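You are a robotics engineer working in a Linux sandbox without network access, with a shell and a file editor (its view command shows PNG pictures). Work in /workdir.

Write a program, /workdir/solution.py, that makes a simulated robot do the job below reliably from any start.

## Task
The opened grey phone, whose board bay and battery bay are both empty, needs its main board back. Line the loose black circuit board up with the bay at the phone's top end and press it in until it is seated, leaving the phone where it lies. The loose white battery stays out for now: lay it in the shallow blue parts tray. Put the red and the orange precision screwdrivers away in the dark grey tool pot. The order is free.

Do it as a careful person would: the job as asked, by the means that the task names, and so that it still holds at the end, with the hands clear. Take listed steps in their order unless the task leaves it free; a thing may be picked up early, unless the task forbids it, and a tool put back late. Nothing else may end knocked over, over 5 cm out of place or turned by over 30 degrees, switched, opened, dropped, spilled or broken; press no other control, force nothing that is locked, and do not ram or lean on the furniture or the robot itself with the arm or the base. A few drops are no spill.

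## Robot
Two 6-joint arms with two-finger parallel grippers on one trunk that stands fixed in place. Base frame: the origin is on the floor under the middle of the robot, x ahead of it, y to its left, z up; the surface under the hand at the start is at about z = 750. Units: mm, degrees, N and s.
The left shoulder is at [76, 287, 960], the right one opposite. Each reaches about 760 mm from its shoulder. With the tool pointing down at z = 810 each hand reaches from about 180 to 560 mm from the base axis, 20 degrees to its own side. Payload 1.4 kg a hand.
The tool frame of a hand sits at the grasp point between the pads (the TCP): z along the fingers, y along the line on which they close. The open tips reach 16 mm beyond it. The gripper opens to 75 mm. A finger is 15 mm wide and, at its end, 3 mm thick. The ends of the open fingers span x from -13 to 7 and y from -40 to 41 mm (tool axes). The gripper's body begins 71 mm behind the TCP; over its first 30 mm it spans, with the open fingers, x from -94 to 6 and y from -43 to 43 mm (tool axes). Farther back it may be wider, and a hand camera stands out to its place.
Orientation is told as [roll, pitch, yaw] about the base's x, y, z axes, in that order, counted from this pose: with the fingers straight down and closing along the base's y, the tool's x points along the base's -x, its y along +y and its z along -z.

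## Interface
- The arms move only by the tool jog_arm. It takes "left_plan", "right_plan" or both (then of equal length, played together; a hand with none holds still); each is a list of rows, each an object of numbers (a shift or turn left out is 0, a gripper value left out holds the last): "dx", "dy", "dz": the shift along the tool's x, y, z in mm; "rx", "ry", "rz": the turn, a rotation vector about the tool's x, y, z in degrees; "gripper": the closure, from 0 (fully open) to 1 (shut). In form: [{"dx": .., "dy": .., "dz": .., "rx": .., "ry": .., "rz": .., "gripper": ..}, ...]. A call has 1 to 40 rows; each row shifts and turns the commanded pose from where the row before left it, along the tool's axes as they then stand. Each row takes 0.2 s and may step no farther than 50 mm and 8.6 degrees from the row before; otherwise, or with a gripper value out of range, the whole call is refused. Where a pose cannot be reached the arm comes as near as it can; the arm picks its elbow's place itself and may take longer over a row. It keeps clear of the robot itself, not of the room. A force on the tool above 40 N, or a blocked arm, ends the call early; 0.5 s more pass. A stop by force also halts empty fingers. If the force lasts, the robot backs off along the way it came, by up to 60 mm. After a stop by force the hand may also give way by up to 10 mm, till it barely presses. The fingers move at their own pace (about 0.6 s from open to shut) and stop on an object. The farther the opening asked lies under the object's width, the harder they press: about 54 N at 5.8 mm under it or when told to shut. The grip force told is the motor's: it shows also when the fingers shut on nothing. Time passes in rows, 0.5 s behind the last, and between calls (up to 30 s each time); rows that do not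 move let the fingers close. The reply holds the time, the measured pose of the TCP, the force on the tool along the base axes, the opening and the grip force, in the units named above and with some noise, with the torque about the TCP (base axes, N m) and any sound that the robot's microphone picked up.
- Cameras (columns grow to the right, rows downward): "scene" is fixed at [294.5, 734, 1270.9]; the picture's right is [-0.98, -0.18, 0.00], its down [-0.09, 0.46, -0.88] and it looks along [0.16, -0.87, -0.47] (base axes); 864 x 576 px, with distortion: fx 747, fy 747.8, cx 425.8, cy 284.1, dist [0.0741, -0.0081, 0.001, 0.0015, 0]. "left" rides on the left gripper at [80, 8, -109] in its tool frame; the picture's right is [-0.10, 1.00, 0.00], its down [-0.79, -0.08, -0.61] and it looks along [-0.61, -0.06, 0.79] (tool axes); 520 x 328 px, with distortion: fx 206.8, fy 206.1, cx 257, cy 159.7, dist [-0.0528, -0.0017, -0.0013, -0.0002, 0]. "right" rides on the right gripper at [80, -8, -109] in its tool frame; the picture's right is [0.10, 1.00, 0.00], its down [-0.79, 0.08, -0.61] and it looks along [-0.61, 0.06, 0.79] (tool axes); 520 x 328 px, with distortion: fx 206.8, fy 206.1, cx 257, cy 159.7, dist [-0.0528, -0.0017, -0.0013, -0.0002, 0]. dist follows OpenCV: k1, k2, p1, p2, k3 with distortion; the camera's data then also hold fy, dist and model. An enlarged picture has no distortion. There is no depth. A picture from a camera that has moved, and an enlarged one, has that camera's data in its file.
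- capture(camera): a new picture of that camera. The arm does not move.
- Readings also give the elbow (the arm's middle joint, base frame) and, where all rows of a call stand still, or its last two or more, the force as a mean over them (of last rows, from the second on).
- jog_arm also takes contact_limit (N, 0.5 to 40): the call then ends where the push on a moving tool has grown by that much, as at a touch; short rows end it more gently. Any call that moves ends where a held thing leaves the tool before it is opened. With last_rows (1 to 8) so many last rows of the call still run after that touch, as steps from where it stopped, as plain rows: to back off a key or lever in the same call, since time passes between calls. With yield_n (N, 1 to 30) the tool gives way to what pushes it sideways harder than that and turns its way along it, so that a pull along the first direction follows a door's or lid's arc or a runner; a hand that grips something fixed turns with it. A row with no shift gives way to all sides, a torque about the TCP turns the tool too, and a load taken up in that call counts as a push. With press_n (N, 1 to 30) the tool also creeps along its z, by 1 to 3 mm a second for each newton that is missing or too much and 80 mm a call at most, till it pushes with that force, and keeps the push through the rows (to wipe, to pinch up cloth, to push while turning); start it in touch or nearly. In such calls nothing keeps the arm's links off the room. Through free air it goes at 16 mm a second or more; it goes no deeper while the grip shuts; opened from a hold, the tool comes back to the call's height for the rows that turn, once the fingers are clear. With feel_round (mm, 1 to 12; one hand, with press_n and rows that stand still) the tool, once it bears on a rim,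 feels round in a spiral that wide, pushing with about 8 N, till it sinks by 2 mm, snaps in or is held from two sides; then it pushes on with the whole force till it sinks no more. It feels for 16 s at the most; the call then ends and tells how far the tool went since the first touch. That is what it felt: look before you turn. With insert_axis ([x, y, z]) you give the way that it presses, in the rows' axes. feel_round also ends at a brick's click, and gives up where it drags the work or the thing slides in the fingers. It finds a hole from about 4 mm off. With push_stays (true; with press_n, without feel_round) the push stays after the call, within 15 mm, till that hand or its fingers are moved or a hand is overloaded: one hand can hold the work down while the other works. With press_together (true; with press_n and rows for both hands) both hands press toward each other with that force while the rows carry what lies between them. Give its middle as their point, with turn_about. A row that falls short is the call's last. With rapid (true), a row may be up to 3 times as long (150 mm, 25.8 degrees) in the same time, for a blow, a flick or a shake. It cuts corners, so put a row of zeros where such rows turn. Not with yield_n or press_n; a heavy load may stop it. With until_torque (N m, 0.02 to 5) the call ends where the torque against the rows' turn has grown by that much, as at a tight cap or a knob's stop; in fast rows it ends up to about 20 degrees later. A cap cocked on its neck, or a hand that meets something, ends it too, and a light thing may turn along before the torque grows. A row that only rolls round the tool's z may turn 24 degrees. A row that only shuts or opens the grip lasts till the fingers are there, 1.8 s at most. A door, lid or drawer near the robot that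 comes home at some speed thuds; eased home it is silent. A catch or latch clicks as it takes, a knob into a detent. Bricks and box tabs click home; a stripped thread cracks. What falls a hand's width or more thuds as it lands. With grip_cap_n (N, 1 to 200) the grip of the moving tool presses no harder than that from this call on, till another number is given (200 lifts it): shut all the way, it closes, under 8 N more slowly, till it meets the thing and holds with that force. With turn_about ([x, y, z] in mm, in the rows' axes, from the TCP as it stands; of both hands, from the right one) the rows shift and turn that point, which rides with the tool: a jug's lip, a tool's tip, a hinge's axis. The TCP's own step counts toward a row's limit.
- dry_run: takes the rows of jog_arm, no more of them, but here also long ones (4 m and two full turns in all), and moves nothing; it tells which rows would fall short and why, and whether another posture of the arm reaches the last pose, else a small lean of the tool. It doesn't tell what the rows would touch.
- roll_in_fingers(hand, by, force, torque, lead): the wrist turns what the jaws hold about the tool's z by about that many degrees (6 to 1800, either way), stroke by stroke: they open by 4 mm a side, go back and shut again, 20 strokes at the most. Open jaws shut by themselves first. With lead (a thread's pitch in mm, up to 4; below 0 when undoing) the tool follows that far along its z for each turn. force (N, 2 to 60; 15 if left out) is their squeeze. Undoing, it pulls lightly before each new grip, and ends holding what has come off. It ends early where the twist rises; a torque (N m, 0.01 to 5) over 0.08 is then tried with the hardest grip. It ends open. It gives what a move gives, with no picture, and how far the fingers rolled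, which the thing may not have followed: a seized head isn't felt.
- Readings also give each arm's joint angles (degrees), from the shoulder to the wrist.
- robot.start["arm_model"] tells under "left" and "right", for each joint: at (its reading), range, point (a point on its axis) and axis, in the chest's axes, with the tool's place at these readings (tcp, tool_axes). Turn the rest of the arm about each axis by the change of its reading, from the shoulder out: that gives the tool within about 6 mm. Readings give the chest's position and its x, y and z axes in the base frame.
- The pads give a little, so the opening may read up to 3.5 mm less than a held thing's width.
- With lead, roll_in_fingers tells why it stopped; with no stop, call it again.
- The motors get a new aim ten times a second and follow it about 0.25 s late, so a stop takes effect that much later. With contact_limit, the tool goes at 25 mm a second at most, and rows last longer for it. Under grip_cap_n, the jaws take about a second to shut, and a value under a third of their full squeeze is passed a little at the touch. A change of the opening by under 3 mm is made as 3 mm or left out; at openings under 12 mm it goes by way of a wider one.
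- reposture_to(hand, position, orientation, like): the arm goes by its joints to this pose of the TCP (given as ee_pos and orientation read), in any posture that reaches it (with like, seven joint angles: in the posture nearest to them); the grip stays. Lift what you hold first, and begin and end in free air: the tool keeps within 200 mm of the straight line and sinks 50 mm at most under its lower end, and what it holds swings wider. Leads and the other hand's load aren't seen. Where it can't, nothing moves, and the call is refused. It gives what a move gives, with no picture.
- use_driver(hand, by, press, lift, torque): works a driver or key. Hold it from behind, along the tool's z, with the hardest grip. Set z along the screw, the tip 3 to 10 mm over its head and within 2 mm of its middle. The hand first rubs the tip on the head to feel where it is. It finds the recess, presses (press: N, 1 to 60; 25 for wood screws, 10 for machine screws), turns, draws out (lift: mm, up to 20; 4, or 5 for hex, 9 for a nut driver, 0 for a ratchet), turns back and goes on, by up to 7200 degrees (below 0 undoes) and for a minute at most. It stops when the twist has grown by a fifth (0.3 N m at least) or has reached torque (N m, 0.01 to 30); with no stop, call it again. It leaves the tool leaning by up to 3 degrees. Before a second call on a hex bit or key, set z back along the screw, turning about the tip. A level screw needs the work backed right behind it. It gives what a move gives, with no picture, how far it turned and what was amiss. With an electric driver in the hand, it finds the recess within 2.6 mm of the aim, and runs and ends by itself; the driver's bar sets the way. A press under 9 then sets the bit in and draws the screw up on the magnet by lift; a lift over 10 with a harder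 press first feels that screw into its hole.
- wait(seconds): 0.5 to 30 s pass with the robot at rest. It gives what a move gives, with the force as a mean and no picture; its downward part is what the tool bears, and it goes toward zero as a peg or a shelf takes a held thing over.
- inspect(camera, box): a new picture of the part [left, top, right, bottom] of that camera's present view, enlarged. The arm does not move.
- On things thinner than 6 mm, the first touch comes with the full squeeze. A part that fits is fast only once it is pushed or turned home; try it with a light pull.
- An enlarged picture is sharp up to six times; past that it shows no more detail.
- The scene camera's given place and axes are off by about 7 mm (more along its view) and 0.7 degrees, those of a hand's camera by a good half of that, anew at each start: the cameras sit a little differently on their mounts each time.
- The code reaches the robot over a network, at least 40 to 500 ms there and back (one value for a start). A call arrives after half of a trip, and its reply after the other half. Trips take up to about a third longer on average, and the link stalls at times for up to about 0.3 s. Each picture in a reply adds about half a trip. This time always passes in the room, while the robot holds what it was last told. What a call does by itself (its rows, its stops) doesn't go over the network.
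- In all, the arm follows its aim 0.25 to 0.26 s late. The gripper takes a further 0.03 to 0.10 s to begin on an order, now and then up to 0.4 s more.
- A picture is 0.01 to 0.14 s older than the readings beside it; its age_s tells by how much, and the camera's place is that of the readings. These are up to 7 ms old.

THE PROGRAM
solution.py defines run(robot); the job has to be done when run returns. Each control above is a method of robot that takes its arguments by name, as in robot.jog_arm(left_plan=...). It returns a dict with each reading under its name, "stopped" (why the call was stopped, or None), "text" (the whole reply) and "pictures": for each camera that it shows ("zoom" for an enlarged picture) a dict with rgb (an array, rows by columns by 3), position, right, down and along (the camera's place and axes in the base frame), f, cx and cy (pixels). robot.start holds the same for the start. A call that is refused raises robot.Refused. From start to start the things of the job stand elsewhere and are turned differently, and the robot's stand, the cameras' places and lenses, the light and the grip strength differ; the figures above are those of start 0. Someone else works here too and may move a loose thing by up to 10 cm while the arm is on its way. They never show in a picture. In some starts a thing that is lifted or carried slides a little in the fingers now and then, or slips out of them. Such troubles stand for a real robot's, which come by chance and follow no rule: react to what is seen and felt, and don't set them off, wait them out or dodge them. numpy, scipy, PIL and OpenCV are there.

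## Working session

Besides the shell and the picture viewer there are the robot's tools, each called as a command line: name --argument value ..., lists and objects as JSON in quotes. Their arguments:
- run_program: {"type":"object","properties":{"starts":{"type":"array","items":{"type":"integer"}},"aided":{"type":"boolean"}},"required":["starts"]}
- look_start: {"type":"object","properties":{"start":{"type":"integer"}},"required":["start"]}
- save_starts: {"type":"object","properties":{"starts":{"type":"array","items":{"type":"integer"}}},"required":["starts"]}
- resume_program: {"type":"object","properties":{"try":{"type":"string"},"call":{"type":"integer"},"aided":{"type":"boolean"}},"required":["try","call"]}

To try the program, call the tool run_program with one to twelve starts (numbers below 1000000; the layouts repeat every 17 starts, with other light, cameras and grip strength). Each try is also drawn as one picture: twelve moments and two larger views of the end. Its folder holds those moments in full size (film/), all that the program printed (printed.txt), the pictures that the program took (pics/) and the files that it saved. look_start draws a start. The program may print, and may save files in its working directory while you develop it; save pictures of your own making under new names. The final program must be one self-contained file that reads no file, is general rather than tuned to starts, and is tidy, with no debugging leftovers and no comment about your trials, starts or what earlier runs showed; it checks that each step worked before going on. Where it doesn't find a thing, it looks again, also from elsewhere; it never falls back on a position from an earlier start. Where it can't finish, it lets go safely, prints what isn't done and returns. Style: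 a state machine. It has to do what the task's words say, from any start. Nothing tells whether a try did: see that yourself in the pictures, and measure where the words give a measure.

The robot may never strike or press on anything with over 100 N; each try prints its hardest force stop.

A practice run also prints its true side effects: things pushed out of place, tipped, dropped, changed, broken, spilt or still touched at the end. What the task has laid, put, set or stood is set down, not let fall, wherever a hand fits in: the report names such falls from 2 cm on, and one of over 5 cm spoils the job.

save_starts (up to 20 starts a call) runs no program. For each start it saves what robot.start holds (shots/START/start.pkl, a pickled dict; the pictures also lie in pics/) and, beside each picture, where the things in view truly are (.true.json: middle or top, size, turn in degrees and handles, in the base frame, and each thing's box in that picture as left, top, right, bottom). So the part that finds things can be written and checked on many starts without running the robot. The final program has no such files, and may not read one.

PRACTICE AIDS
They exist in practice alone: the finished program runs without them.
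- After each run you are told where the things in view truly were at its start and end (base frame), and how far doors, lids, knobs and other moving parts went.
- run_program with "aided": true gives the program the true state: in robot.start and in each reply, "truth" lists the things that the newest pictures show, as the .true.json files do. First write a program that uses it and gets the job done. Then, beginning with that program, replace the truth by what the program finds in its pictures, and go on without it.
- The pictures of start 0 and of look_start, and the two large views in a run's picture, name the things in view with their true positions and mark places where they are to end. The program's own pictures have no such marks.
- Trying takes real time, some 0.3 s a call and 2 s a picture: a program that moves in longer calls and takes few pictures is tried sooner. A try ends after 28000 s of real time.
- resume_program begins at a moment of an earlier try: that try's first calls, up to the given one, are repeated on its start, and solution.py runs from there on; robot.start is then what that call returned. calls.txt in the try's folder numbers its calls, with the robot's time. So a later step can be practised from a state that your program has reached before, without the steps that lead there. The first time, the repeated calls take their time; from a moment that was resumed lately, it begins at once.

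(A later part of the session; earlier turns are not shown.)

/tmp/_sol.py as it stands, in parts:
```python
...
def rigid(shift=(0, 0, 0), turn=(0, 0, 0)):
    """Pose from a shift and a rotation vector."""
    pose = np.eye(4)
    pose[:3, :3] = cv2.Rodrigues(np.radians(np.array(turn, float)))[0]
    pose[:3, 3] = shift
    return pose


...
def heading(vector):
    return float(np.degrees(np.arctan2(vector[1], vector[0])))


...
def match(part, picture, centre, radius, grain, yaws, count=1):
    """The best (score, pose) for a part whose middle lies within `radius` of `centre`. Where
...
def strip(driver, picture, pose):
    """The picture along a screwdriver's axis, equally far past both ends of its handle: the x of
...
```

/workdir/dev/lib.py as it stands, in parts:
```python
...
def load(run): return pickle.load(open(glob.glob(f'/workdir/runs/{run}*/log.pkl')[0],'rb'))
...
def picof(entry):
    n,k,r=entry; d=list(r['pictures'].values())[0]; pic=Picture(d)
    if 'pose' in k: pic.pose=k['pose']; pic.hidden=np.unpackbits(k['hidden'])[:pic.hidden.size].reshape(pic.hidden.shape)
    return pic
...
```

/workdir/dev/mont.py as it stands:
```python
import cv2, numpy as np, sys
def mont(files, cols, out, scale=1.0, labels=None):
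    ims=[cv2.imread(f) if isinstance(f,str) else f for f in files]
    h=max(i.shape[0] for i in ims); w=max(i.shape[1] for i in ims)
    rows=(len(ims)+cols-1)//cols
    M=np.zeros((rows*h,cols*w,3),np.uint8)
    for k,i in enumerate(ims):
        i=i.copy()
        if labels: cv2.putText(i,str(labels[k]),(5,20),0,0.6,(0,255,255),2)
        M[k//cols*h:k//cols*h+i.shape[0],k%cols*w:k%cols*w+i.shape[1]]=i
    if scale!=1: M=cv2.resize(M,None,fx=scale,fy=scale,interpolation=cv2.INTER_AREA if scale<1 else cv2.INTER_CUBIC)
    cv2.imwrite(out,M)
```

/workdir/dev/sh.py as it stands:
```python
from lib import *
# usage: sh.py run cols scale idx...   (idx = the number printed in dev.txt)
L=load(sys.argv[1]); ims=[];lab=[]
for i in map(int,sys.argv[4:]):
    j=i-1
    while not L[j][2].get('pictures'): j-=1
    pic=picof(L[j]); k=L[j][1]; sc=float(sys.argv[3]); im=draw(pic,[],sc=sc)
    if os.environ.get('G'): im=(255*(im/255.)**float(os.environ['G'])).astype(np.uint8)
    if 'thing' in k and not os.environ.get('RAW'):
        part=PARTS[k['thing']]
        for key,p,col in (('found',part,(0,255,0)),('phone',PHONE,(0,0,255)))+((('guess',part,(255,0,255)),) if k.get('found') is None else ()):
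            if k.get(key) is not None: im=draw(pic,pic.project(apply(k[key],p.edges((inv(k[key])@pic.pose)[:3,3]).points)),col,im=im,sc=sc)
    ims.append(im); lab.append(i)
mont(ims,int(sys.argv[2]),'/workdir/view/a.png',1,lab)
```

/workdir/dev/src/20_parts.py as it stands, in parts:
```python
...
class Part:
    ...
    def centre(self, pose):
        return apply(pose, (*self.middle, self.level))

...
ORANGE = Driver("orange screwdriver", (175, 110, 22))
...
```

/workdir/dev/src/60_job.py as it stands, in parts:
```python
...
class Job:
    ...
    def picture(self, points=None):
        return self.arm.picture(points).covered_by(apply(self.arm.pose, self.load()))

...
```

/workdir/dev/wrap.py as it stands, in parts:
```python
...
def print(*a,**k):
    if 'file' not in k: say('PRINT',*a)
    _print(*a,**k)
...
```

run_program --starts '[404,410,411,314,309,310]' --aided true

```text
start 404: the program ran to its end; ended at 400 s after 274 calls; force stops 0; side effects: none; picture: runs/047_start404/film.png
truly, at the start (base frame, mm): red precision screwdriver middle [399.0, 206.0, 754.0], turned -90.0 degrees; grey tool pot middle [596.0, 254.0, 790.0], turned -74.0 degrees; orange precision screwdriver middle [514.0, -71.0, 755.0], turned -8.0 degrees; white phone battery middle [530.0, -149.0, 752.0], turned 0.0 degrees; blue parts tray top [407.0, -206.0, 752.0], turned -44.0 degrees; opened grey phone middle [332.0, -30.0, 753.0], turned -90.0 degrees; loudspeaker module middle [268.0, -50.0, 754.0], turned -90.0 degrees; blue parts tray middle [407.0, -206.0, 758.0], turned -40.0 degrees; blue bottle cap middle [638.0, 379.0, 1061.0], turned -50.0 degrees; large water bottle middle [638.0, 379.0, 907.0], turned -50.0 degrees; black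 main board middle [519.0, 110.0, 752.0], turned -90.0 degrees
truly, at the end (base frame, mm): red precision screwdriver middle [600.0, 258.0, 796.0], turned 172.0 degrees; grey tool pot middle [597.0, 254.0, 790.0], turned -74.0 degrees; orange precision screwdriver middle [593.0, 253.0, 798.0], turned 84.0 degrees; white phone battery middle [409.0, -209.0, 756.0], turned -130.0 degrees; blue parts tray top [407.0, -206.0, 752.0], turned -44.0 degrees; opened grey phone middle [331.0, -30.0, 753.0], turned -89.0 degrees; blue parts tray middle [407.0, -206.0, 758.0], turned -40.0 degrees
truly, parts that move: clear swing hood turns from 0 (shut) to 72 (open) degrees: -0 at the start, -0 to -0 on the way, -0 at the end; watch bracelet end turns from 0 (shut) to 100 (open) degrees: -0 at the start, -0 to -0 on the way, -0 at the end
the main board has snapped into its bay
the red screwdriver stands in the pot
the orange screwdriver stands in the pot
take: stopped in row 6 (right hand): the held thing left the tool; the commanded pose is now the measured one
the battery lies flat in the tray
all is done

start 410: the program ran to its end; ended at 353 s after 249 calls; force stops 0; side effects: none; picture: runs/047_start410/film.png
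truly, at the start (base frame, mm): red precision screwdriver middle [399.0, 256.0, 754.0], turned -90.0 degrees; grey tool pot middle [604.0, 237.0, 790.0], turned 45.0 degrees; orange precision screwdriver middle [514.0, -21.0, 755.0], turned -8.0 degrees; white phone battery middle [530.0, -99.0, 752.0], turned 0.0 degrees; blue parts tray top [423.0, -151.0, 752.0], turned 99.0 degrees; opened grey phone middle [332.0, 20.0, 753.0], turned -90.0 degrees; loudspeaker module middle [268.0, 0.0, 754.0], turned -90.0 degrees; blue parts tray middle [423.0, -151.0, 758.0], turned 103.0 degrees; black main board middle [519.0, 160.0, 752.0], turned -90.0 degrees; blue bottle cap middle [638.0, 429.0, 1061.0], turned -50.0 degrees
truly, at the end (base frame, mm): red precision screwdriver middle [610.0, 240.0, 796.0], turned 112.0 degrees; grey tool pot middle [607.0, 236.0, 790.0], turned 44.0 degrees; orange precision screwdriver middle [603.0, 239.0, 799.0], turned 27.0 degrees; white phone battery middle [423.0, -152.0, 756.0], turned 13.0 degrees; blue parts tray top [424.0, -151.0, 752.0], turned 99.0 degrees; opened grey phone middle [332.0, 20.0, 753.0], turned -90.0 degrees; blue bottle cap middle [638.0, 429.0, 1061.0], turned -50.0 degrees; large water bottle middle [638.0, 429.0, 907.0], turned -50.0 degrees
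truly, parts that move: clear swing hood turns from 0 (shut) to 72 (open) degrees: -0 at the start, -0 to -0 on the way, -0 at the end; watch bracelet end turns from 0 (shut) to 100 (open) degrees: -0 at the start, -0 to -0 on the way, -0 at the end; grey phone power key slides from 0 (shut) to 1 (open) mm: -0 at the start, -0 to -0 on the way, -0 at the end
the main board has snapped into its bay
the red screwdriver stands in the pot
the orange screwdriver stands in the pot
lay_in_tray: stopped in row 15 (right hand): the held thing left the tool; the commanded pose is now the measured one
the battery lies flat in the tray
all is done

start 411: the program ran to its end; ended at 356 s after 275 calls; force stops 0; side effects: none; picture: runs/047_start411/film.png
truly, at the start (base frame, mm): red precision screwdriver middle [299.0, 306.0, 754.0], turned -90.0 degrees; grey tool pot middle [485.0, 334.0, 790.0], turned 55.0 degrees; orange precision screwdriver middle [414.0, 30.0, 755.0], turned -8.0 degrees; white phone battery middle [430.0, -49.0, 752.0], turned 0.0 degrees; blue parts tray top [399.0, -137.0, 752.0], turned -4.0 degrees; opened grey phone middle [232.0, 70.0, 753.0], turned -90.0 degrees; black head mount plate middle [524.0, -294.0, 758.0], turned -86.0 degrees; short side strap middle [522.0, -259.0, 757.0]; blue parts tray middle [399.0, -137.0, 758.0], turned 0.0 degrees; black head strap middle [568.0, -296.0, 759.0]; light blue taped cable middle [536.0, -453.0, 713.0]; black main board middle [419.0, 210.0, 752.0], turned -90.0 degrees; purple back cover middle [665.0, -214.0, 758.0], turned 89.0 degrees; dark blue phone middle [664.0, -205.0, 754.0], turned 90.0 degrees; loudspeaker module middle [168.0, 50.0, 754.0], turned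 -90.0 degrees; green main board middle [616.0, -100.0, 755.0], turned 112.0 degrees
truly, at the end (base frame, mm): red precision screwdriver middle [490.0, 341.0, 796.0], turned -139.0 degrees; grey tool pot middle [490.0, 335.0, 790.0], turned 54.0 degrees; orange precision screwdriver middle [492.0, 331.0, 796.0], turned -94.0 degrees; white phone battery middle [401.0, -139.0, 756.0], turned -90.0 degrees; blue parts tray top [398.0, -139.0, 752.0], turned -4.0 degrees; opened grey phone middle [232.0, 70.0, 753.0], turned -90.0 degrees; blue bottle cap middle [538.0, 479.0, 1061.0], turned -50.0 degrees; large water bottle middle [538.0, 479.0, 907.0], turned -50.0 degrees; light blue taped cable middle [536.0, -453.0, 713.0]
truly, parts that move: watch bracelet end turns from 0 (shut) to 100 (open) degrees: -0 at the start, -0 to -0 on the way, -0 at the end; clear swing hood turns from 0 (shut) to 72 (open) degrees: -0 at the start, -0 to -0 on the way, -0 at the end; black phone power key slides from 0 (shut) to 1 (open) mm: -0 at the start, -0 to -0 on the way, -0 at the end
the main board has snapped into its bay
the red screwdriver stands in the pot
stand_in_pot: stopped in row 7 (left hand): the held thing left the tool; the commanded pose is now the measured one
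the orange screwdriver stands in the pot
lay_in_tray: stopped in row 1 (right hand): the held thing left the tool; the commanded pose is now the measured one
recover: stopped in row 1 (right hand): the held thing left the tool; the commanded pose is now the measured one
approach: the battery is not where it was
the battery lies flat in the tray
all is done

start 314: the program ran to its end; ended at 320 s after 226 calls; force stops 0; side effects: none; picture: runs/047_start314/film.png
truly, at the start (base frame, mm): red precision screwdriver middle [349.0, 156.0, 754.0], turned -90.0 degrees; grey tool pot middle [602.0, 167.0, 790.0], turned 59.0 degrees; orange precision screwdriver middle [464.0, -121.0, 755.0], turned -8.0 degrees; white phone battery middle [480.0, -199.0, 752.0], turned 0.0 degrees; blue parts tray top [299.0, -297.0, 752.0], turned -63.0 degrees; opened grey phone middle [282.0, -80.0, 753.0], turned -90.0 degrees; loudspeaker module middle [218.0, -100.0, 754.0], turned -90.0 degrees; blue parts tray middle [299.0, -297.0, 758.0], turned -60.0 degrees; blue bottle cap middle [588.0, 329.0, 1061.0], turned -50.0 degrees; large water bottle middle [588.0, 329.0, 907.0], turned -50.0 degrees; black main board middle [469.0, 60.0, 752.0], turned -90.0 degrees; used tissue wad middle [646.0, -151.0, 753.0]
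truly, at the end (base frame, mm): red precision screwdriver middle [607.0, 165.0, 796.0], turned 101.0 degrees; grey tool pot middle [603.0, 167.0, 790.0], turned 58.0 degrees; orange precision screwdriver middle [602.0, 172.0, 796.0], turned 110.0 degrees; white phone battery middle [297.0, -296.0, 756.0], turned -150.0 degrees; blue parts tray top [299.0, -297.0, 752.0], turned -64.0 degrees; opened grey phone middle [282.0, -80.0, 753.0], turned -90.0 degrees; blue parts tray middle [299.0, -297.0, 758.0], turned -60.0 degrees; blue bottle cap middle [588.0, 329.0, 1061.0], turned -50.0 degrees; large water bottle middle [588.0, 329.0, 907.0], turned -50.0 degrees; black head mount plate middle [574.0, -445.0, 758.0], turned -86.0 degrees
truly, parts that move: clear swing hood turns from 0 (shut) to 72 (open) degrees: -0 at the start, -0 to -0 on the way, -0 at the end; watch bracelet end turns from 0 (shut) to 100 (open) degrees: -0 at the start, -0 to -0 on the way, -0 at the end
the main board has snapped into its bay
the red screwdriver stands in the pot
the orange screwdriver stands in the pot
the battery lies flat in the tray
all is done

start 309: the program ran to its end; ended at 332 s after 215 calls; force stops 0; side effects: none; picture: runs/047_start309/film.png
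truly, at the start (base frame, mm): red precision screwdriver middle [299.0, 306.0, 754.0], turned -90.0 degrees; grey tool pot middle [485.0, 334.0, 790.0], turned 55.0 degrees; orange precision screwdriver middle [414.0, 29.0, 755.0], turned -8.0 degrees; white phone battery middle [430.0, -49.0, 752.0], turned 0.0 degrees; blue parts tray top [399.0, -137.0, 752.0], turned -4.0 degrees; opened grey phone middle [232.0, 70.0, 753.0], turned -90.0 degrees; black main board middle [419.0, 210.0, 752.0], turned -90.0 degrees; loudspeaker module middle [168.0, 50.0, 754.0], turned -90.0 degrees; blue parts tray middle [399.0, -137.0, 758.0], turned 0.0 degrees; blue bottle cap middle [538.0, 479.0, 1061.0], turned -50.0 degrees; large water bottle middle [538.0, 479.0, 907.0], turned -50.0 degrees; short side strap middle [522.0, -259.0, 757.0]; steel wristwatch middle [732.0, 262.0, 899.0], turned -62.0 degrees; used tissue wad middle [596.0, -1.0, 753.0]; black head mount plate middle [524.0, -295.0, 758.0], turned -86.0 degrees; small black screwdriver middle [654.0, 243.0, 753.0], turned 58.0 degrees
truly, at the end (base frame, mm): red precision screwdriver middle [492.0, 332.0, 796.0], turned -92.0 degrees; grey tool pot middle [489.0, 334.0, 790.0], turned 55.0 degrees; orange precision screwdriver middle [486.0, 336.0, 798.0], turned 50.0 degrees; white phone battery middle [399.0, -141.0, 756.0], turned -91.0 degrees; blue parts tray top [398.0, -139.0, 752.0], turned -5.0 degrees; opened grey phone middle [232.0, 70.0, 753.0], turned -90.0 degrees; blue bottle cap middle [538.0, 479.0, 1061.0], turned -50.0 degrees; large water bottle middle [538.0, 479.0, 907.0], turned -50.0 degrees; light blue taped cable middle [536.0, -453.0, 713.0]
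truly, parts that move: clear swing hood turns from 0 (shut) to 72 (open) degrees: -0 at the start, -0 to -0 on the way, -0 at the end; black phone power key slides from 0 (shut) to 1 (open) mm: -0 at the start, -0 to -0 on the way, -0 at the end; blue phone power key slides from 0 (shut) to 1 (open) mm: -0 at the start, -0 to -0 on the way, -0 at the end
the main board has snapped into its bay
the red screwdriver stands in the pot
the orange screwdriver stands in the pot
the battery lies flat in the tray
all is done

start 310: the program ran to its end; ended at 567 s after 446 calls; force stops 0; side effects: none; picture: runs/047_start310/film.png
truly, at the start (base frame, mm): red precision screwdriver middle [499.0, 256.0, 754.0], turned -90.0 degrees; grey tool pot middle [734.0, 286.0, 790.0], turned 53.0 degrees; orange precision screwdriver middle [614.0, -21.0, 755.0], turned -8.0 degrees; white phone battery middle [630.0, -99.0, 752.0], turned 0.0 degrees; blue parts tray top [533.0, -227.0, 752.0], turned -140.0 degrees; opened grey phone middle [432.0, 20.0, 753.0], turned -90.0 degrees; loudspeaker module middle [368.0, 0.0, 754.0], turned -90.0 degrees; blue parts tray middle [533.0, -227.0, 758.0], turned -137.0 degrees
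truly, at the end (base frame, mm): red precision screwdriver middle [736.0, 289.0, 796.0], turned 43.0 degrees; grey tool pot middle [734.0, 286.0, 790.0], turned 53.0 degrees; orange precision screwdriver middle [739.0, 297.0, 798.0], turned 14.0 degrees; white phone battery middle [536.0, -228.0, 756.0], turned -47.0 degrees; blue parts tray top [535.0, -229.0, 752.0], turned -141.0 degrees; opened grey phone middle [432.0, 20.0, 753.0], turned -90.0 degrees
truly, parts that move: grey phone power key slides from 0 (shut) to 1 (open) mm: -0 at the start, -0 to -0 on the way, -0 at the end; clear swing hood turns from 0 (shut) to 72 (open) degrees: -0 at the start, -0 to -0 on the way, -0 at the end; watch bracelet end turns from 0 (shut) to 100 (open) degrees: -0 at the start, -0 to -0 on the way, -0 at the end
the main board has snapped into its bay
the red screwdriver stands in the pot
take: the orange screwdriver is not where it was
the orange screwdriver stands in the pot
lay_in_tray: the tray is out of reach
lay_in_tray: stopped in row 4 (right hand): the held thing left the tool; the commanded pose is now the measured one
the battery lies flat in the tray
all is done
```

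```bash
cd /workdir; python3 dev/s.py 047; awk '/LOCATE battery/{f=1} f' runs/047_start411/dev.txt | grep -v scenepot | cut -c1-200;  echo; awk '/LOCATE orange/{f=1} f' runs/047_start310/dev.txt | grep -v scenepot | cut -c1-200
```

```text
047_start309 | B@33: a a t lu cb p snap20 cb 
   89 PRINT the main board has snapped into its bay
    | R@89: VISIT_POT a t (h-) ln a t pot cp 
   151 PRINT the red screwdriver stands in the pot
    | O@151: a t pot cp 
   187 PRINT the orange screwdriver stands in the pot
    | T@187: a t tray ct 
   215 PRINT the battery lies flat in the tray
    FINISH 
   216 PRINT all is done
   
047_start310 | B@56: a t lu cb p snap24 cb 
   105 PRINT the main board has snapped into its bay
    | R@105: n n n n n n n n n VISIT_POT a t ln a t pot cp 
   196 PRINT the red screwdriver stands in the pot
    | O@196: a t n n n n 
   208 PRINT take: the orange screwdriver is not where it was
    RECOVER n n n n n n n n n a t ln a t pot cp 
   297 PRINT the orange screwdriver stands in the pot
    | T@297: a REVIEW a REVIEW FETCH a REVIEW FETCH a t tray 
   366 PRINT lay_in_tray: the tray is out of reach
    RECOVER a n t tray 
   403 PRINT lay_in_tray: stopped in row 4 (right hand): the held thing left the tool; the commanded pose is now the measur
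    RECOVER a n t tray ct 
   446 PRINT the battery lies flat in the tray
    FINISH 
   447 PRINT all is done
   
047_start314 | B@23: a t lu cb p snap25 cb 
   70 PRINT the main board has snapped into its bay
    | R@70: VISIT_POT a t ln a t pot cp 
   131 PRINT the red screwdriver stands in the pot
    | O@131: a a t ln a t pot cp 
   194 PRINT the orange screwdriver stands in the pot
    | T@194: a t tray ct 
   226 PRINT the battery lies flat in the tray
    FINISH 
   227 PRINT all is done
   
047_start404 | B@34: a t a t lu cb p snap18 cb 
   93 PRINT the main board has snapped into its bay
    | R@93: VISIT_POT a t ln a t pot cp 
   157 PRINT the red screwdriver stands in the pot
    | O@157: a a t ln a t pot cp 
   220 PRINT the orange screwdriver stands in the pot
    | T@220: a t 
   233 PRINT take: stopped in row 6 (right hand): the held thing left the tool; the commanded pose is now the measured one
    RECOVER n a t tray ct 
   274 PRINT the battery lies flat in the tray
    FINISH 
   275 PRINT all is done
   
047_start410 | B@28: a t lu cb p snap19 cb 
   68 PRINT the main board has snapped into its bay
    | R@68: VISIT_POT a t (h-) ln a t pot cp 
   129 PRINT the red screwdriver stands in the pot
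    | O@129: a t (h-) ln a t pot cp 
   193 PRINT the orange screwdriver stands in the pot
    | T@193: a t tray 
   208 PRINT lay_in_tray: stopped in row 15 (right hand): the held thing left the tool; the commanded pose is now the measu
    RECOVER a t tray ct 
   249 PRINT the battery lies flat in the tray
    FINISH 
   250 PRINT all is done
   
047_start411 | B@31: a a t lu cb p snap23 cb 
   91 PRINT the main board has snapped into its bay
    | R@91: VISIT_POT a t (h-) ln a t pot cp 
   149 PRINT the red screwdriver stands in the pot
    | O@149: a t t pot 
   176 PRINT stand_in_pot: stopped in row 7 (left hand): the held thing left the tool; the commanded pose is now the measur
    RECOVER a t pot cp 
   217 PRINT the orange screwdriver stands in the pot
    | T@217: a t tray 
   239 PRINT lay_in_tray: stopped in row 1 (right hand): the held thing left the tool; the commanded pose is now the measur
    RECOVER 
   244 PRINT recover: stopped in row 1 (right hand): the held thing left the tool; the commanded pose is now the measured o
    a n n n n 
   253 PRINT approach: the battery is not where it was
    RECOVER a REVIEW a VISIT_HOME ct 
   275 PRINT the battery lies flat in the tray
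    FINISH 
   276 PRINT all is done
   
217 LOCATE battery
217 APPROACH battery
217   plan ('right', Grasp(cost=0.0, along=0, yaw=90, lean=0, roll=0, width=61.5, opening=75.0, across=0.0, up=0.0), 'None')
222   sight r tray OK m 0.51 sup 1.00 sh 0.45 X0 [387.5 -134.0 750.0 | 0.0 0.0 -2.1]err [-11.5   3. ] true [399, -137, 758] y0 t0
223   sight r battery OK m 0.82 sup 0.93 sh 1.00 X1 [422.8 -50.6 750.0 | 0.0 0.0 -2.2]err [-7.2 -1.6] true [430, -49, 752] y0 t0
223 TAKE battery
225   sight r battery OK m 0.77 sup 0.96 sh 1.00 X2 [419.9 -50.0 750.0 | 0.0 0.0 -2.1]err [-10.1  -1. ] true [430, -49, 752] y0 t0
231   touch [0.3 0.7 0.4] [-6.2, -5.7, 6.4]
234   hand True m 0.70 sup 0.97 sh 0.83 w 61.4 [-0.1 -1.7 -1.0 | 0.0 -0.5 0.0] err [-9.7 -2.2] true [429, -49, 780] y0 t0
234 LAY_IN_TRAY battery
237   sight r tray OK m 0.72 sup 1.00 sh 0.47 X0 [391.0 -141.2 750.0 | 0.0 0.0 -2.3]err [-7.  -2.2] true [398, -139, 758] y0 t0
238   hand True m 0.69 sup 0.95 sh 0.84 w 61.4 [-0.4 -1.2 -1.9 | 0.8 -0.5 -0.1] err [-8.5 -1.3] true [396, -131, 796] y-89 t1
239    !! ['stopped in row 1 (right hand): the held thing left the tool; the commanded pose is now the measured one'] [-2.2, 0.0, 0.4]
239 PRINT lay_in_tray: stopped in row 1 (right hand): the held thing left the tool; the commanded pose is now the measured one
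239 RECOVER battery
240    !! ['stopped in row 1 (right hand): the held thing left the tool; the commanded pose is now the measured one'] [1.4, 1.1, -1.2]
240   release [393.0 -141.6 789.4 | 0.4 0.9 -2.0] 41.6
244 PRINT recover: stopped in row 1 (right hand): the held thing left the tool; the commanded pose is now the measured one
244 LOCATE battery
244 APPROACH battery
244   plan ('right', Grasp(cost=0.0, along=0, yaw=90, lean=0, roll=0, width=61.5, opening=75.0, across=0.0, up=0.0), 'None')
248   sight r tray OK m 0.35 sup 0.46 sh 0.64 X0 [387.9 -72.1 750.0 | 0.0 0.0 -1.9]err [-10.1  66.9] true [398, -139, 758] y0 t0
249   sight r battery NO m 0.49 sup 0.29 sh 0.89 [419.9 -50.  754. ]
250    wide battery 0.44(387,-87) 0.33(494,-50) 0.32(542,-5)
251   sight r battery NO m 0.49 sup 0.36 sh 1.00 [387.4 -87.5 754. ]
252   sight r battery NO m 0.33 None [494.9 -50.  754. ]
253   sight r battery NO m 0.24 None [542.4  -5.  754. ]
253 PRINT approach: the battery is not where it was
253 RECOVER battery
256 LOCATE battery
260    wide battery 0.77(396,-146) 0.44(561,-206) 0.38(614,-213)
261   sight l battery OK m 0.85 sup 0.96 sh 1.00 X2 [394.6 -142.4 750.0 | 0.0 0.0 -89.0]err [-6.4 -3.4] true [401, -139, 756] y-90 t0
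261   bottle [523.3 478.9 750.0 | 0.0 0.0 0.0] err [-14.7  -0.1] true [538, 479, 1061] y-50 t0
261 APPROACH battery
261   plan None
261 REVIEW battery
266   sight r tray OK m 0.73 sup 1.00 sh 0.86 X0 [389.1 -139.0 750.0 | 0.0 0.0 -2.2]err [-8.9 -0. ] true [398, -139, 758] y0 t0
267   sight r battery OK m 0.87 sup 0.95 sh 1.00 [390.8 -138.5 752.9 | -2.1 -3.2 -92.1]err [-10.3   0.8] true [401, -139, 756] y-90 t0
267 APPROACH battery
267 VISIT_HOME battery
271   sight r tray OK m 0.79 sup 1.00 sh 0.82 X0 [388.2 -138.5 750.0 | 0.0 0.0 -2.2]err [-9.8  0.5] true [398, -139, 758] y0 t0
272   sight r battery OK m 0.85 sup 0.88 sh 1.00 [389.8 -137.9 753.1 | -2.4 -3.2 -92.0]err [-11.3   1.4] true [401, -139, 756] y-90 t0
272 CHECK_TRAY battery
274   sight r battery OK m 0.85 sup 0.88 sh 1.00 [389.7 -137.8 753.0 | -2.3 -3.1 -92.0]err [-11.3   1.5] true [401, -139, 756] y-90 t0
275   sight r tray OK m 0.77 sup 1.00 sh 0.80 X0 [388.2 -138.3 750.0 | 0.0 0.0 -2.2]err [-9.8  0.7] true [398, -139, 758] y0 t0
275 PRINT the battery lies flat in the tray
275 FINISH battery
276 PRINT all is done

196 LOCATE orange screwdriver
196 APPROACH orange screwdriver
196   plan ('right', Grasp(cost=7.4, along=23.0, yaw=0, lean=30, roll=-20, width=7, opening=21.0, across=0.0, up=0.0), '[435.0 106.3 750.0 | 0.0 0.0 102.3]')
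201   sight r orange screwdriver OK m 0.79 None [632.2 -81.7 750.0 | 0.0 0.0 90.7]err [17.5 -9.7] true [614, -21, 755] y-8 t85
201 TAKE orange screwdriver
204   sight r orange screwdriver NO m 0.72 None [631.5 -30.7 754.5]
205    wide orange screwdriver 0.75(741,21) 0.64(633,-60) 0.48(631,-10)
206   sight r orange screwdriver NO m 0.67 None [741.5  21.3 754.5]
207   sight r orange screwdriver NO m 0.71 None [633.5 -60.7 754.5]
208   sight r orange screwdriver NO m 0.71 None [631.5 -10.7 754.5]
208 PRINT take: the orange screwdriver is not where it was
208 RECOVER orange screwdriver
211 LOCATE orange screwdriver
215    wide orange screwdriver 0.17(379,7) 0.16(335,41) 0.15(447,21)
216   sight l orange screwdriver NO m 0.33 None [379.2   7.9 754.5]
217   sight l orange screwdriver NO m 0.32 None [335.2  41.9 754.5]
218   sight l orange screwdriver NO m 0.28 None [447.2  21.9 754.5]
218   bottle None 
222    wide orange screwdriver 0.21(391,10) 0.15(445,-35) 0.15(445,-261)
223   sight r orange screwdriver NO m 0.35 None [391.1  10.6 754.5]
224   sight r orange screwdriver NO m 0.28 None [445.1 -35.4 754.5]
225   sight r orange screwdriver NO m 0.20 None [ 445.1 -261.4  754.5]
225   bottle None 
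229    wide orange screwdriver 0.20(471,1) 0.19(1033,361) 0.17(993,397)
230   sight l orange screwdriver NO m 0.32 None [471.4   2.  754.5]
230   bottle [732.5 431.1 750.0 | 0.0 0.0 0.0] err [-5.5  2.1] true [738, 429, 1061] y-50 t0
234    wide orange screwdriver 0.17(896,32) 0.15(874,-313) 0.14(648,-29)
235   sight r orange screwdriver NO m 0.20 None [896.7  32.4 754.5]
236   sight r orange screwdriver NO m 0.20 None [ 874.7 -313.6  754.5]
237   sight r orange screwdriver OK m 0.81 None [655.4 -81.0 750.0 | 0.0 0.0 95.5]err [36.6 -9.2] true [614, -21, 755] y-8 t85
237   bottle [849.9 465.5 750.0 | 0.0 0.0 0.0] err [111.9  36.5] true [738, 429, 1061] y-50 t0
237 APPROACH orange screwdriver
237   plan ('right', Grasp(cost=9.45, along=44, yaw=0, lean=30, roll=-25, width=7, opening=19.75, across=0.0, up=0.0), '[429.0 105.3 750.0 | 0.0 0.0 95.5]')
241   sight r orange screwdriver OK m 0.81 None [632.4 -81.1 750.0 | 0.0 0.0 90.2]err [18.2 -9.1] true [614, -21, 755] y-8 t85
241 TAKE orange screwdriver
244   sight r orange screwdriver OK m 0.76 None [630.0 -70.3 750.0 | 0.0 0.0 91.4]err [14.7  1.7] true [614, -21, 755] y-8 t85
248   touch [-0.2 -2.2  0.2] [-10.4, -3.7, 5.4]
253   hand True m 0.76 None w 5.8 [1.0 -0.2 0.0 | 0.0 -0.0 -0.3] err [15.6  1.2] true [607, -24, 778] y-10 t84
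253 LAY_NEARER orange screwdriver
258   touch [ 0.6 -0.6 -0.9] [-7.4, -6.2, 3.4]
259   release [425.4 147.4 767.8 | -0.4 -30.0 95.8] 5.8
263   sight r orange screwdriver OK m 0.87 None [432.9 98.3 750.0 | 0.0 0.0 96.0]err [15.6 -1.9] true [412, 151, 754] y-167 t88
263 APPROACH orange screwdriver
263   plan ('left', Grasp(cost=0.0, along=23.0, yaw=180, lean=0, roll=0, width=7, opening=26.0, across=0.0, up=0.0), 'None')
268   sight l orange screwdriver OK m 0.90 None [413.4 99.8 750.0 | 0.0 0.0 99.2]err [-6.8 -0.9] true [412, 151, 754] y-167 t88
268 TAKE orange screwdriver
271   sight l orange screwdriver OK m 0.90 None [412.9 99.3 750.0 | 0.0 0.0 99.8]err [-7.8 -1.5] true [412, 151, 754] y-167 t88
276   touch [ 0.7  0.4 -1.3] [0.8, -1.5, 4.2]
279   hand True m 0.90 None w 5.8 [0.5 0.4 0.0 | -0.0 0.0 -0.1] err [-8.  -0.2] true [410, 151, 785] y-166 t88
279 STAND_IN_POT orange screwdriver
282   sight l tool pot OK m 0.55 sup 0.91 sh 1.00 X1 [726.9 293.7 750.0 | 0.0 0.0 1.3]err [-7.1  7.7] true [734, 286, 790] y53 t0
283   hand True m 0.55 sup 0.91 sh 1.00 X1 w 5.8 [1.0 0.7 -0.0 | 0.0 0.0 -0.2] err [-5.5  4.5] true [597, 324, 923] y-12 t53
288   handle_shows False
288   release [725.3 297.9 844.3 | -0.0 -71.9 23.5] 5.8
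291 CHECK_POT orange screwdriver
296   sight l tool pot OK m 0.47 sup 0.82 sh 1.00 X0 [726.3 293.5 750.0 | 0.0 0.0 -0.6]err [-7.7  7.5] true [734, 286, 790] y53 t0
297   shows True
297 PRINT the orange screwdriver stands in the pot
297 LOCATE battery
297 APPROACH battery
297   plan None
297 REVIEW battery
302   sight r battery OK m 0.71 sup 0.96 sh 1.00 X2 [647.6 -106.5 750.0 | 0.0 0.0 -2.4]err [17.6 -7.5] true [630, -99, 752] y0 t0
302 APPROACH battery
302   plan None
302 REVIEW battery
302 FETCH battery
302   drag [-60.    1.9   0. ] [644.0 -107.7 770.9 | 0.0 -35.0 18.2]
305   sight r battery OK m 0.70 sup 0.86 sh 1.00 X1 [645.3 -103.7 750.0 | 0.0 0.0 -1.9]err [15.3 -4.7] true [630, -99, 752] y0 t0
310   touch [-0.8 -1.6  0.5] [6.7, 2.7, 4.8]
328   sight r battery OK m 0.74 sup 0.98 sh 1.00 X1 [581.2 -104.6 750.0 | 0.0 0.0 -2.7]err [15.2 -4.6] true [566, -100, 752] y0 t0
328 APPROACH battery
328   plan None
328 REVIEW battery
328 FETCH battery
328   drag [-56.6  20.    0. ] [581.6 -104.4 771.3 | -0.0 -21.0 20.6]
331   sight r battery OK m 0.87 sup 0.98 sh 1.00 X2 [581.6 -106.6 750.0 | 0.0 0.0 -2.2]err [15.6 -6.6] true [566, -100, 752] y0 t0
335   touch [-1.1  1.3  0.7] [-2.3, -0.8, 4.1]
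353   sight r battery OK m 0.87 sup 0.97 sh 1.00 X0 [528.6 -85.2 750.0 | 0.0 0.0 -2.5]err [14.6 -5.2] true [514, -80, 752] y-1 t0
353 APPROACH battery
353   plan ('right', Grasp(cost=0.0, along=0, yaw=270, lean=0, roll=0, width=61.5, opening=75.0, across=0.0, up=0.0), 'None')
357   sight r tray OK m 0.59 sup 0.78 sh 0.61 X1 [543.2 -237.1 750.0 | 0.0 0.0 41.0]err [ 10.2 -10.1] true [533, -227, 758] y-137 t0
358   sight r battery OK m 0.80 sup 0.98 sh 1.00 X2 [529.0 -87.9 750.0 | 0.0 0.0 -2.3]err [15.  -7.9] true [514, -80, 752] y-1 t0
358 TAKE battery
360   sight r battery OK m 0.78 sup 0.97 sh 1.00 X1 [528.6 -87.5 750.0 | 0.0 0.0 -2.1]err [14.6 -7.5] true [514, -80, 752] y-1 t0
363   touch [ 0.2 -1.7  1.1] [-6.6, -2.5, 4.4]
366   hand True m 0.55 sup 0.84 sh 0.85 w 61.4 [0.1 0.5 -1.6 | -0.1 -0.3 -0.3] err [14.  -7.1] true [514, -82, 780] y-1 t1
366 LAY_IN_TRAY battery
366 PRINT lay_in_tray: the tray is out of reach
366 RECOVER battery
375   touch [-0.8 -1.8 -0.4] [-0.4, -0.1, 4.8]
376   release [528.0 -90.1 768.5 | -0.3 0.3 -91.7] 61.1
385   sight r phone OK m 0.57 sup 0.78 sh 0.56 X1 [497.9 16.9 750.0 | 0.0 0.0 -1.4]err [15.5 -1.9] true [432, 20, 753] y-90 t0
386   sight r tray OK m 0.85 sup 0.97 sh 0.77 X2 [544.3 -234.4 750.0 | 0.0 0.0 41.5]err [11.3 -7.4] true [533, -227, 758] y-137 t0
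387   sight r battery OK m 0.88 sup 0.95 sh 1.00 X1 [527.8 -87.0 750.0 | 0.0 0.0 -2.0]err [14.8 -6. ] true [513, -81, 752] y-1 t0
387 LOCATE battery
387 APPROACH battery
387   plan ('right', Grasp(cost=1.4, along=0, yaw=90, lean=14, roll=0, width=61.5, opening=75.0, across=0.0, up=0.0), 'None')
391   sight r tray NO m 0.20 sup 0.00 sh 0.20 X0 [ 544.3 -234.4  762. ]
392   sight r battery OK m 0.89 sup 0.99 sh 1.00 X2 [525.6 -88.2 750.0 | 0.0 0.0 -2.5]err [12.6 -7.2] true [513, -81, 752] y-1 t0
392 TAKE battery
394   sight r battery OK m 0.83 sup 0.98 sh 1.00 X1 [524.6 -86.3 750.0 | 0.0 0.0 -2.5]err [11.6 -5.3] true [513, -81, 752] y-1 t0
399   touch [-0.3 -1.6  1.8] [4.7, 0.7, 3.4]
402   hand True m 0.69 sup 0.97 sh 0.86 w 61.1 [-0.3 1.9 -2.1 | 0.0 -0.2 -0.0] err [11.  -5.7] true [511, -81, 781] y0 t0
402 LAY_IN_TRAY battery
403    !! ['stopped in row 4 (right hand): the held thing left the tool; the commanded pose is now the measured one'] [6.6, 2.5, -0.5]
403 PRINT lay_in_tray: stopped in row 4 (right hand): the held thing left the tool; the commanded pose is now the measured one
403 RECOVER battery
406   release [513.9 -90.9 822.9 | 0.2 -13.5 87.4] 0.0
414   sight r phone OK m 0.57 sup 0.77 sh 0.55 X2 [497.2 15.7 750.0 | 0.0 0.0 -1.6]err [14.8 -2.9] true [432, 20, 753] y-90 t0
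415   sight r tray OK m 0.67 sup 0.93 sh 0.51 X0 [541.8 -234.6 750.0 | 0.0 0.0 41.4]err [ 8.8 -7.6] true [533, -227, 758] y-137 t0
416   sight r battery OK m 0.90 sup 0.98 sh 1.00 X1 [517.2 -90.1 750.0 | 0.0 0.0 -3.4]err [13.2 -6.1] true [504, -84, 752] y-2 t0
416 LOCATE battery
416 APPROACH battery
416   plan ('right', Grasp(cost=0.7, along=0, yaw=90, lean=7, roll=0, width=61.5, opening=75.0, across=0.0, up=0.0), 'None')
420   sight r tray NO m 0.26 sup 0.00 sh 0.25 X0 [ 541.8 -234.6  762. ]
421   sight r battery OK m 0.87 sup 0.99 sh 1.00 X1 [515.2 -88.7 750.0 | 0.0 0.0 -3.3]err [11.2 -4.7] true [504, -84, 752] y-2 t0
421 TAKE battery
423   sight r battery OK m 0.86 sup 0.99 sh 1.00 X1 [514.9 -88.8 750.0 | 0.0 0.0 -3.5]err [10.9 -4.8] true [504, -84, 752] y-2 t0
426   touch [0.5 0.1 2. ] [2.8, 1.2, 4.9]
429   hand True m 0.72 sup 0.99 sh 0.85 w 61.1 [-0.3 0.2 -2.4 | -0.0 -0.3 -0.3] err [11.1 -5.8] true [501, -85, 778] y-2 t1
429 LAY_IN_TRAY battery
432   sight r tray OK m 0.62 sup 1.00 sh 0.64 X0 [543.9 -235.3 750.0 | 0.0 0.0 41.2]err [10.9 -8.3] true [533, -227, 758] y-137 t0
433   hand True m 0.64 sup 0.94 sh 0.85 w 61.1 [-0.2 -0.2 -1.9 | -0.4 -0.3 -0.0] err [ 9.7 -8.2] true [539, -227, 800] y-46 t2
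439   touch [1.4 1.4 1.4] [3.4, -0.5, 5.1]
440   release [547.3 -232.5 772.0 | 0.2 -7.4 41.3] 61.1
443 CHECK_TRAY battery
445   sight r battery OK m 0.85 sup 0.96 sh 1.00 [545.5 -234.6 752.3 | 0.1 -1.5 -49.3]err [ 9.4 -6.5] true [536, -228, 756] y-47 t0
446   sight r tray OK m 0.61 sup 1.00 sh 0.57 X1 [545.5 -236.0 750.0 | 0.0 0.0 41.0]err [10.5 -7. ] true [535, -229, 758] y-137 t0
446 PRINT the battery lies flat in the tray
446 FINISH battery
447 PRINT all is done
```

```bash
cd /workdir/dev; RAW=1 python3 sh.py 047_start310 3 1.2 201 204 205 207 241 244
```

```text
(no output)
```

View /workdir/view/a.png

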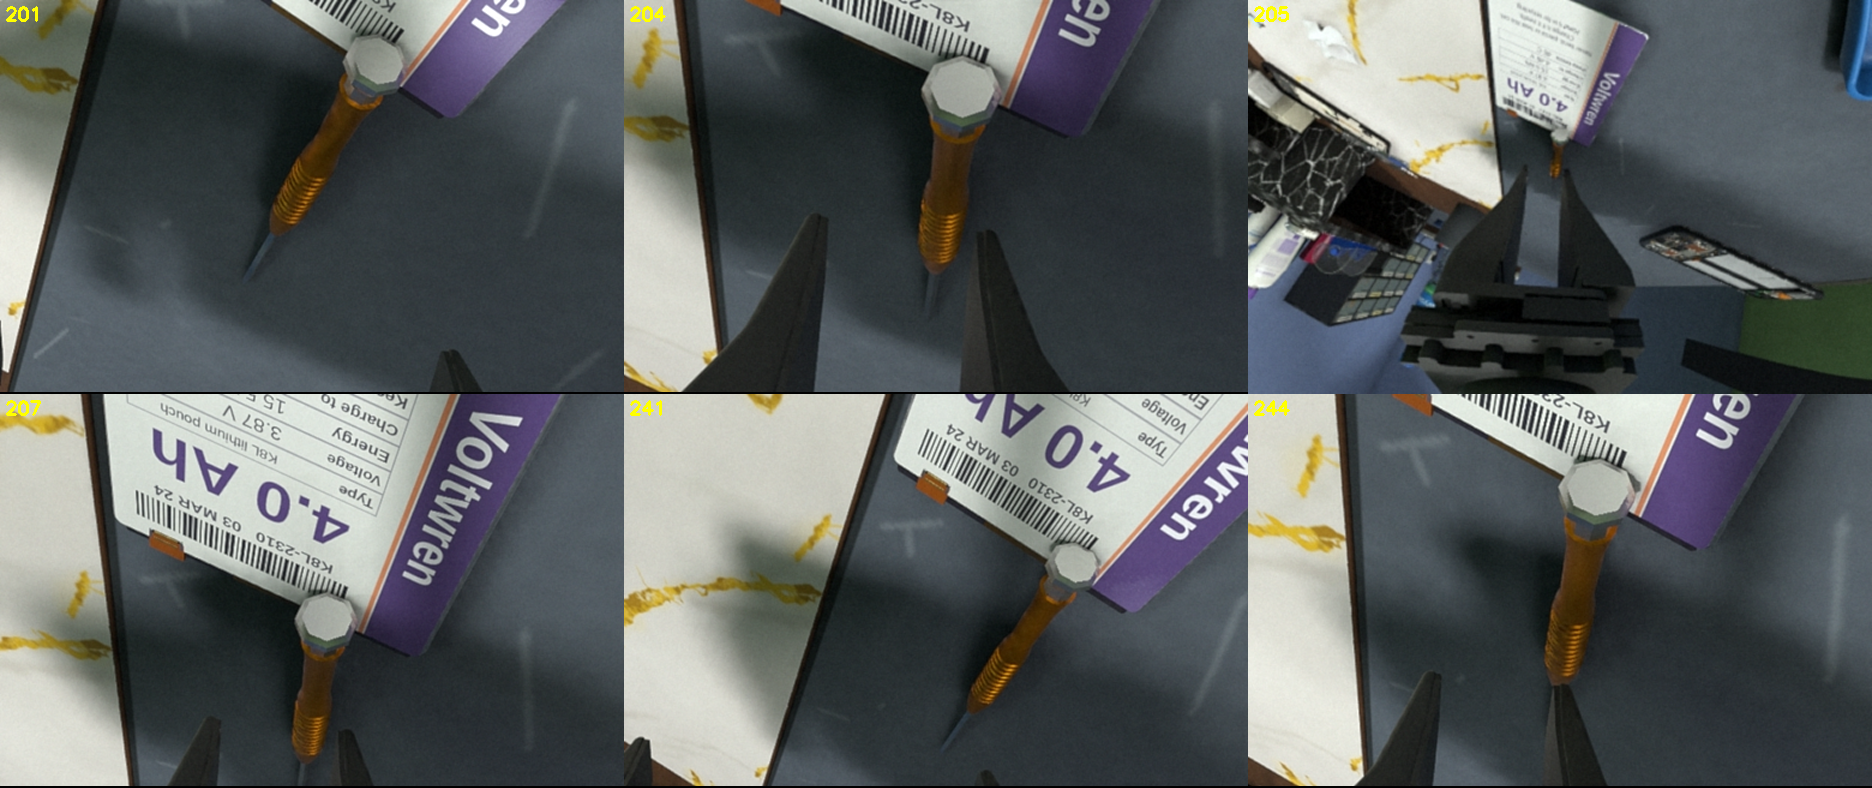

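```bash
cd /workdir/dev; cat > _t.py <<'E'
from lib import *
L=load('047_start310')
def tr(driver,picture,pose):
    start, end = driver.HANDLE[[0, -1], 0]
    for _ in range(3):
        x, y, handle, shown = strip(driver, picture, pose)
        widths = handle.sum(1) / 2
        rows = np.flatnonzero(widths >= 2)
        whole = rows[shown[rows][:, np.abs(y) < 5].all(1)]
        if len(whole) < 36: print('few',len(whole)); return
        middles = handle[whole] @ y / (2 * widths[whole])
        slope, offset = np.polyfit(x[whole], middles, 1)
        shifts = [x[row] - place for row, way, place in ((rows[0], -4, start), (rows[-1], 4, end))
                  if 0 <= row + way < len(x) and shown[row + way, np.abs(y) < 3].all()]
        pose = pose @ rigid((0, offset, 0), (0, 0, heading((1, slope)))) @ rigid((np.mean(shifts), 0, 0))
    eye=(inv(pose)@picture.pose)[:3,3]
    print('std %.2f'%np.std(middles - slope * x[whole] - offset),'w',np.median(widths[whole]),'shifts',shifts,'eye',eye,driver.centre(pose))
for i in (201,204,207,241,244):
    e=L[i-1]; pic=picof(e); s,p=match(ORANGE,pic,ORANGE.centre(e[1]['guess'])[:2],25,0.9,ORANGE.YAWS)[0]; tr(ORANGE,pic,p)
E
python3 _t.py; rm _t.py
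```

```text
std 0.14 w 5.5 shifts [np.float64(8.0), np.float64(-8.0)] eye [-103.61   -4.9   114.29] [631.54 -30.72 754.5 ]
std 0.14 w 6.0 shifts [np.float64(12.0), np.float64(-12.0)] eye [-113.01   17.46   84.26] [630.1  -26.82 754.5 ]
std 0.15 w 6.5 shifts [np.float64(12.0), np.float64(-11.5)] eye [188.16 -18.1   84.26] [630.35 -53.62 754.5 ]
std 0.16 w 5.5 shifts [np.float64(7.5), np.float64(-7.5)] eye [-90.41  -9.08 113.98] [632.18 -30.14 754.5 ]
std 0.14 w 6.0 shifts [np.float64(0.5)] eye [-98.32  24.09  83.71] [628.72 -19.27 754.5 ]
```

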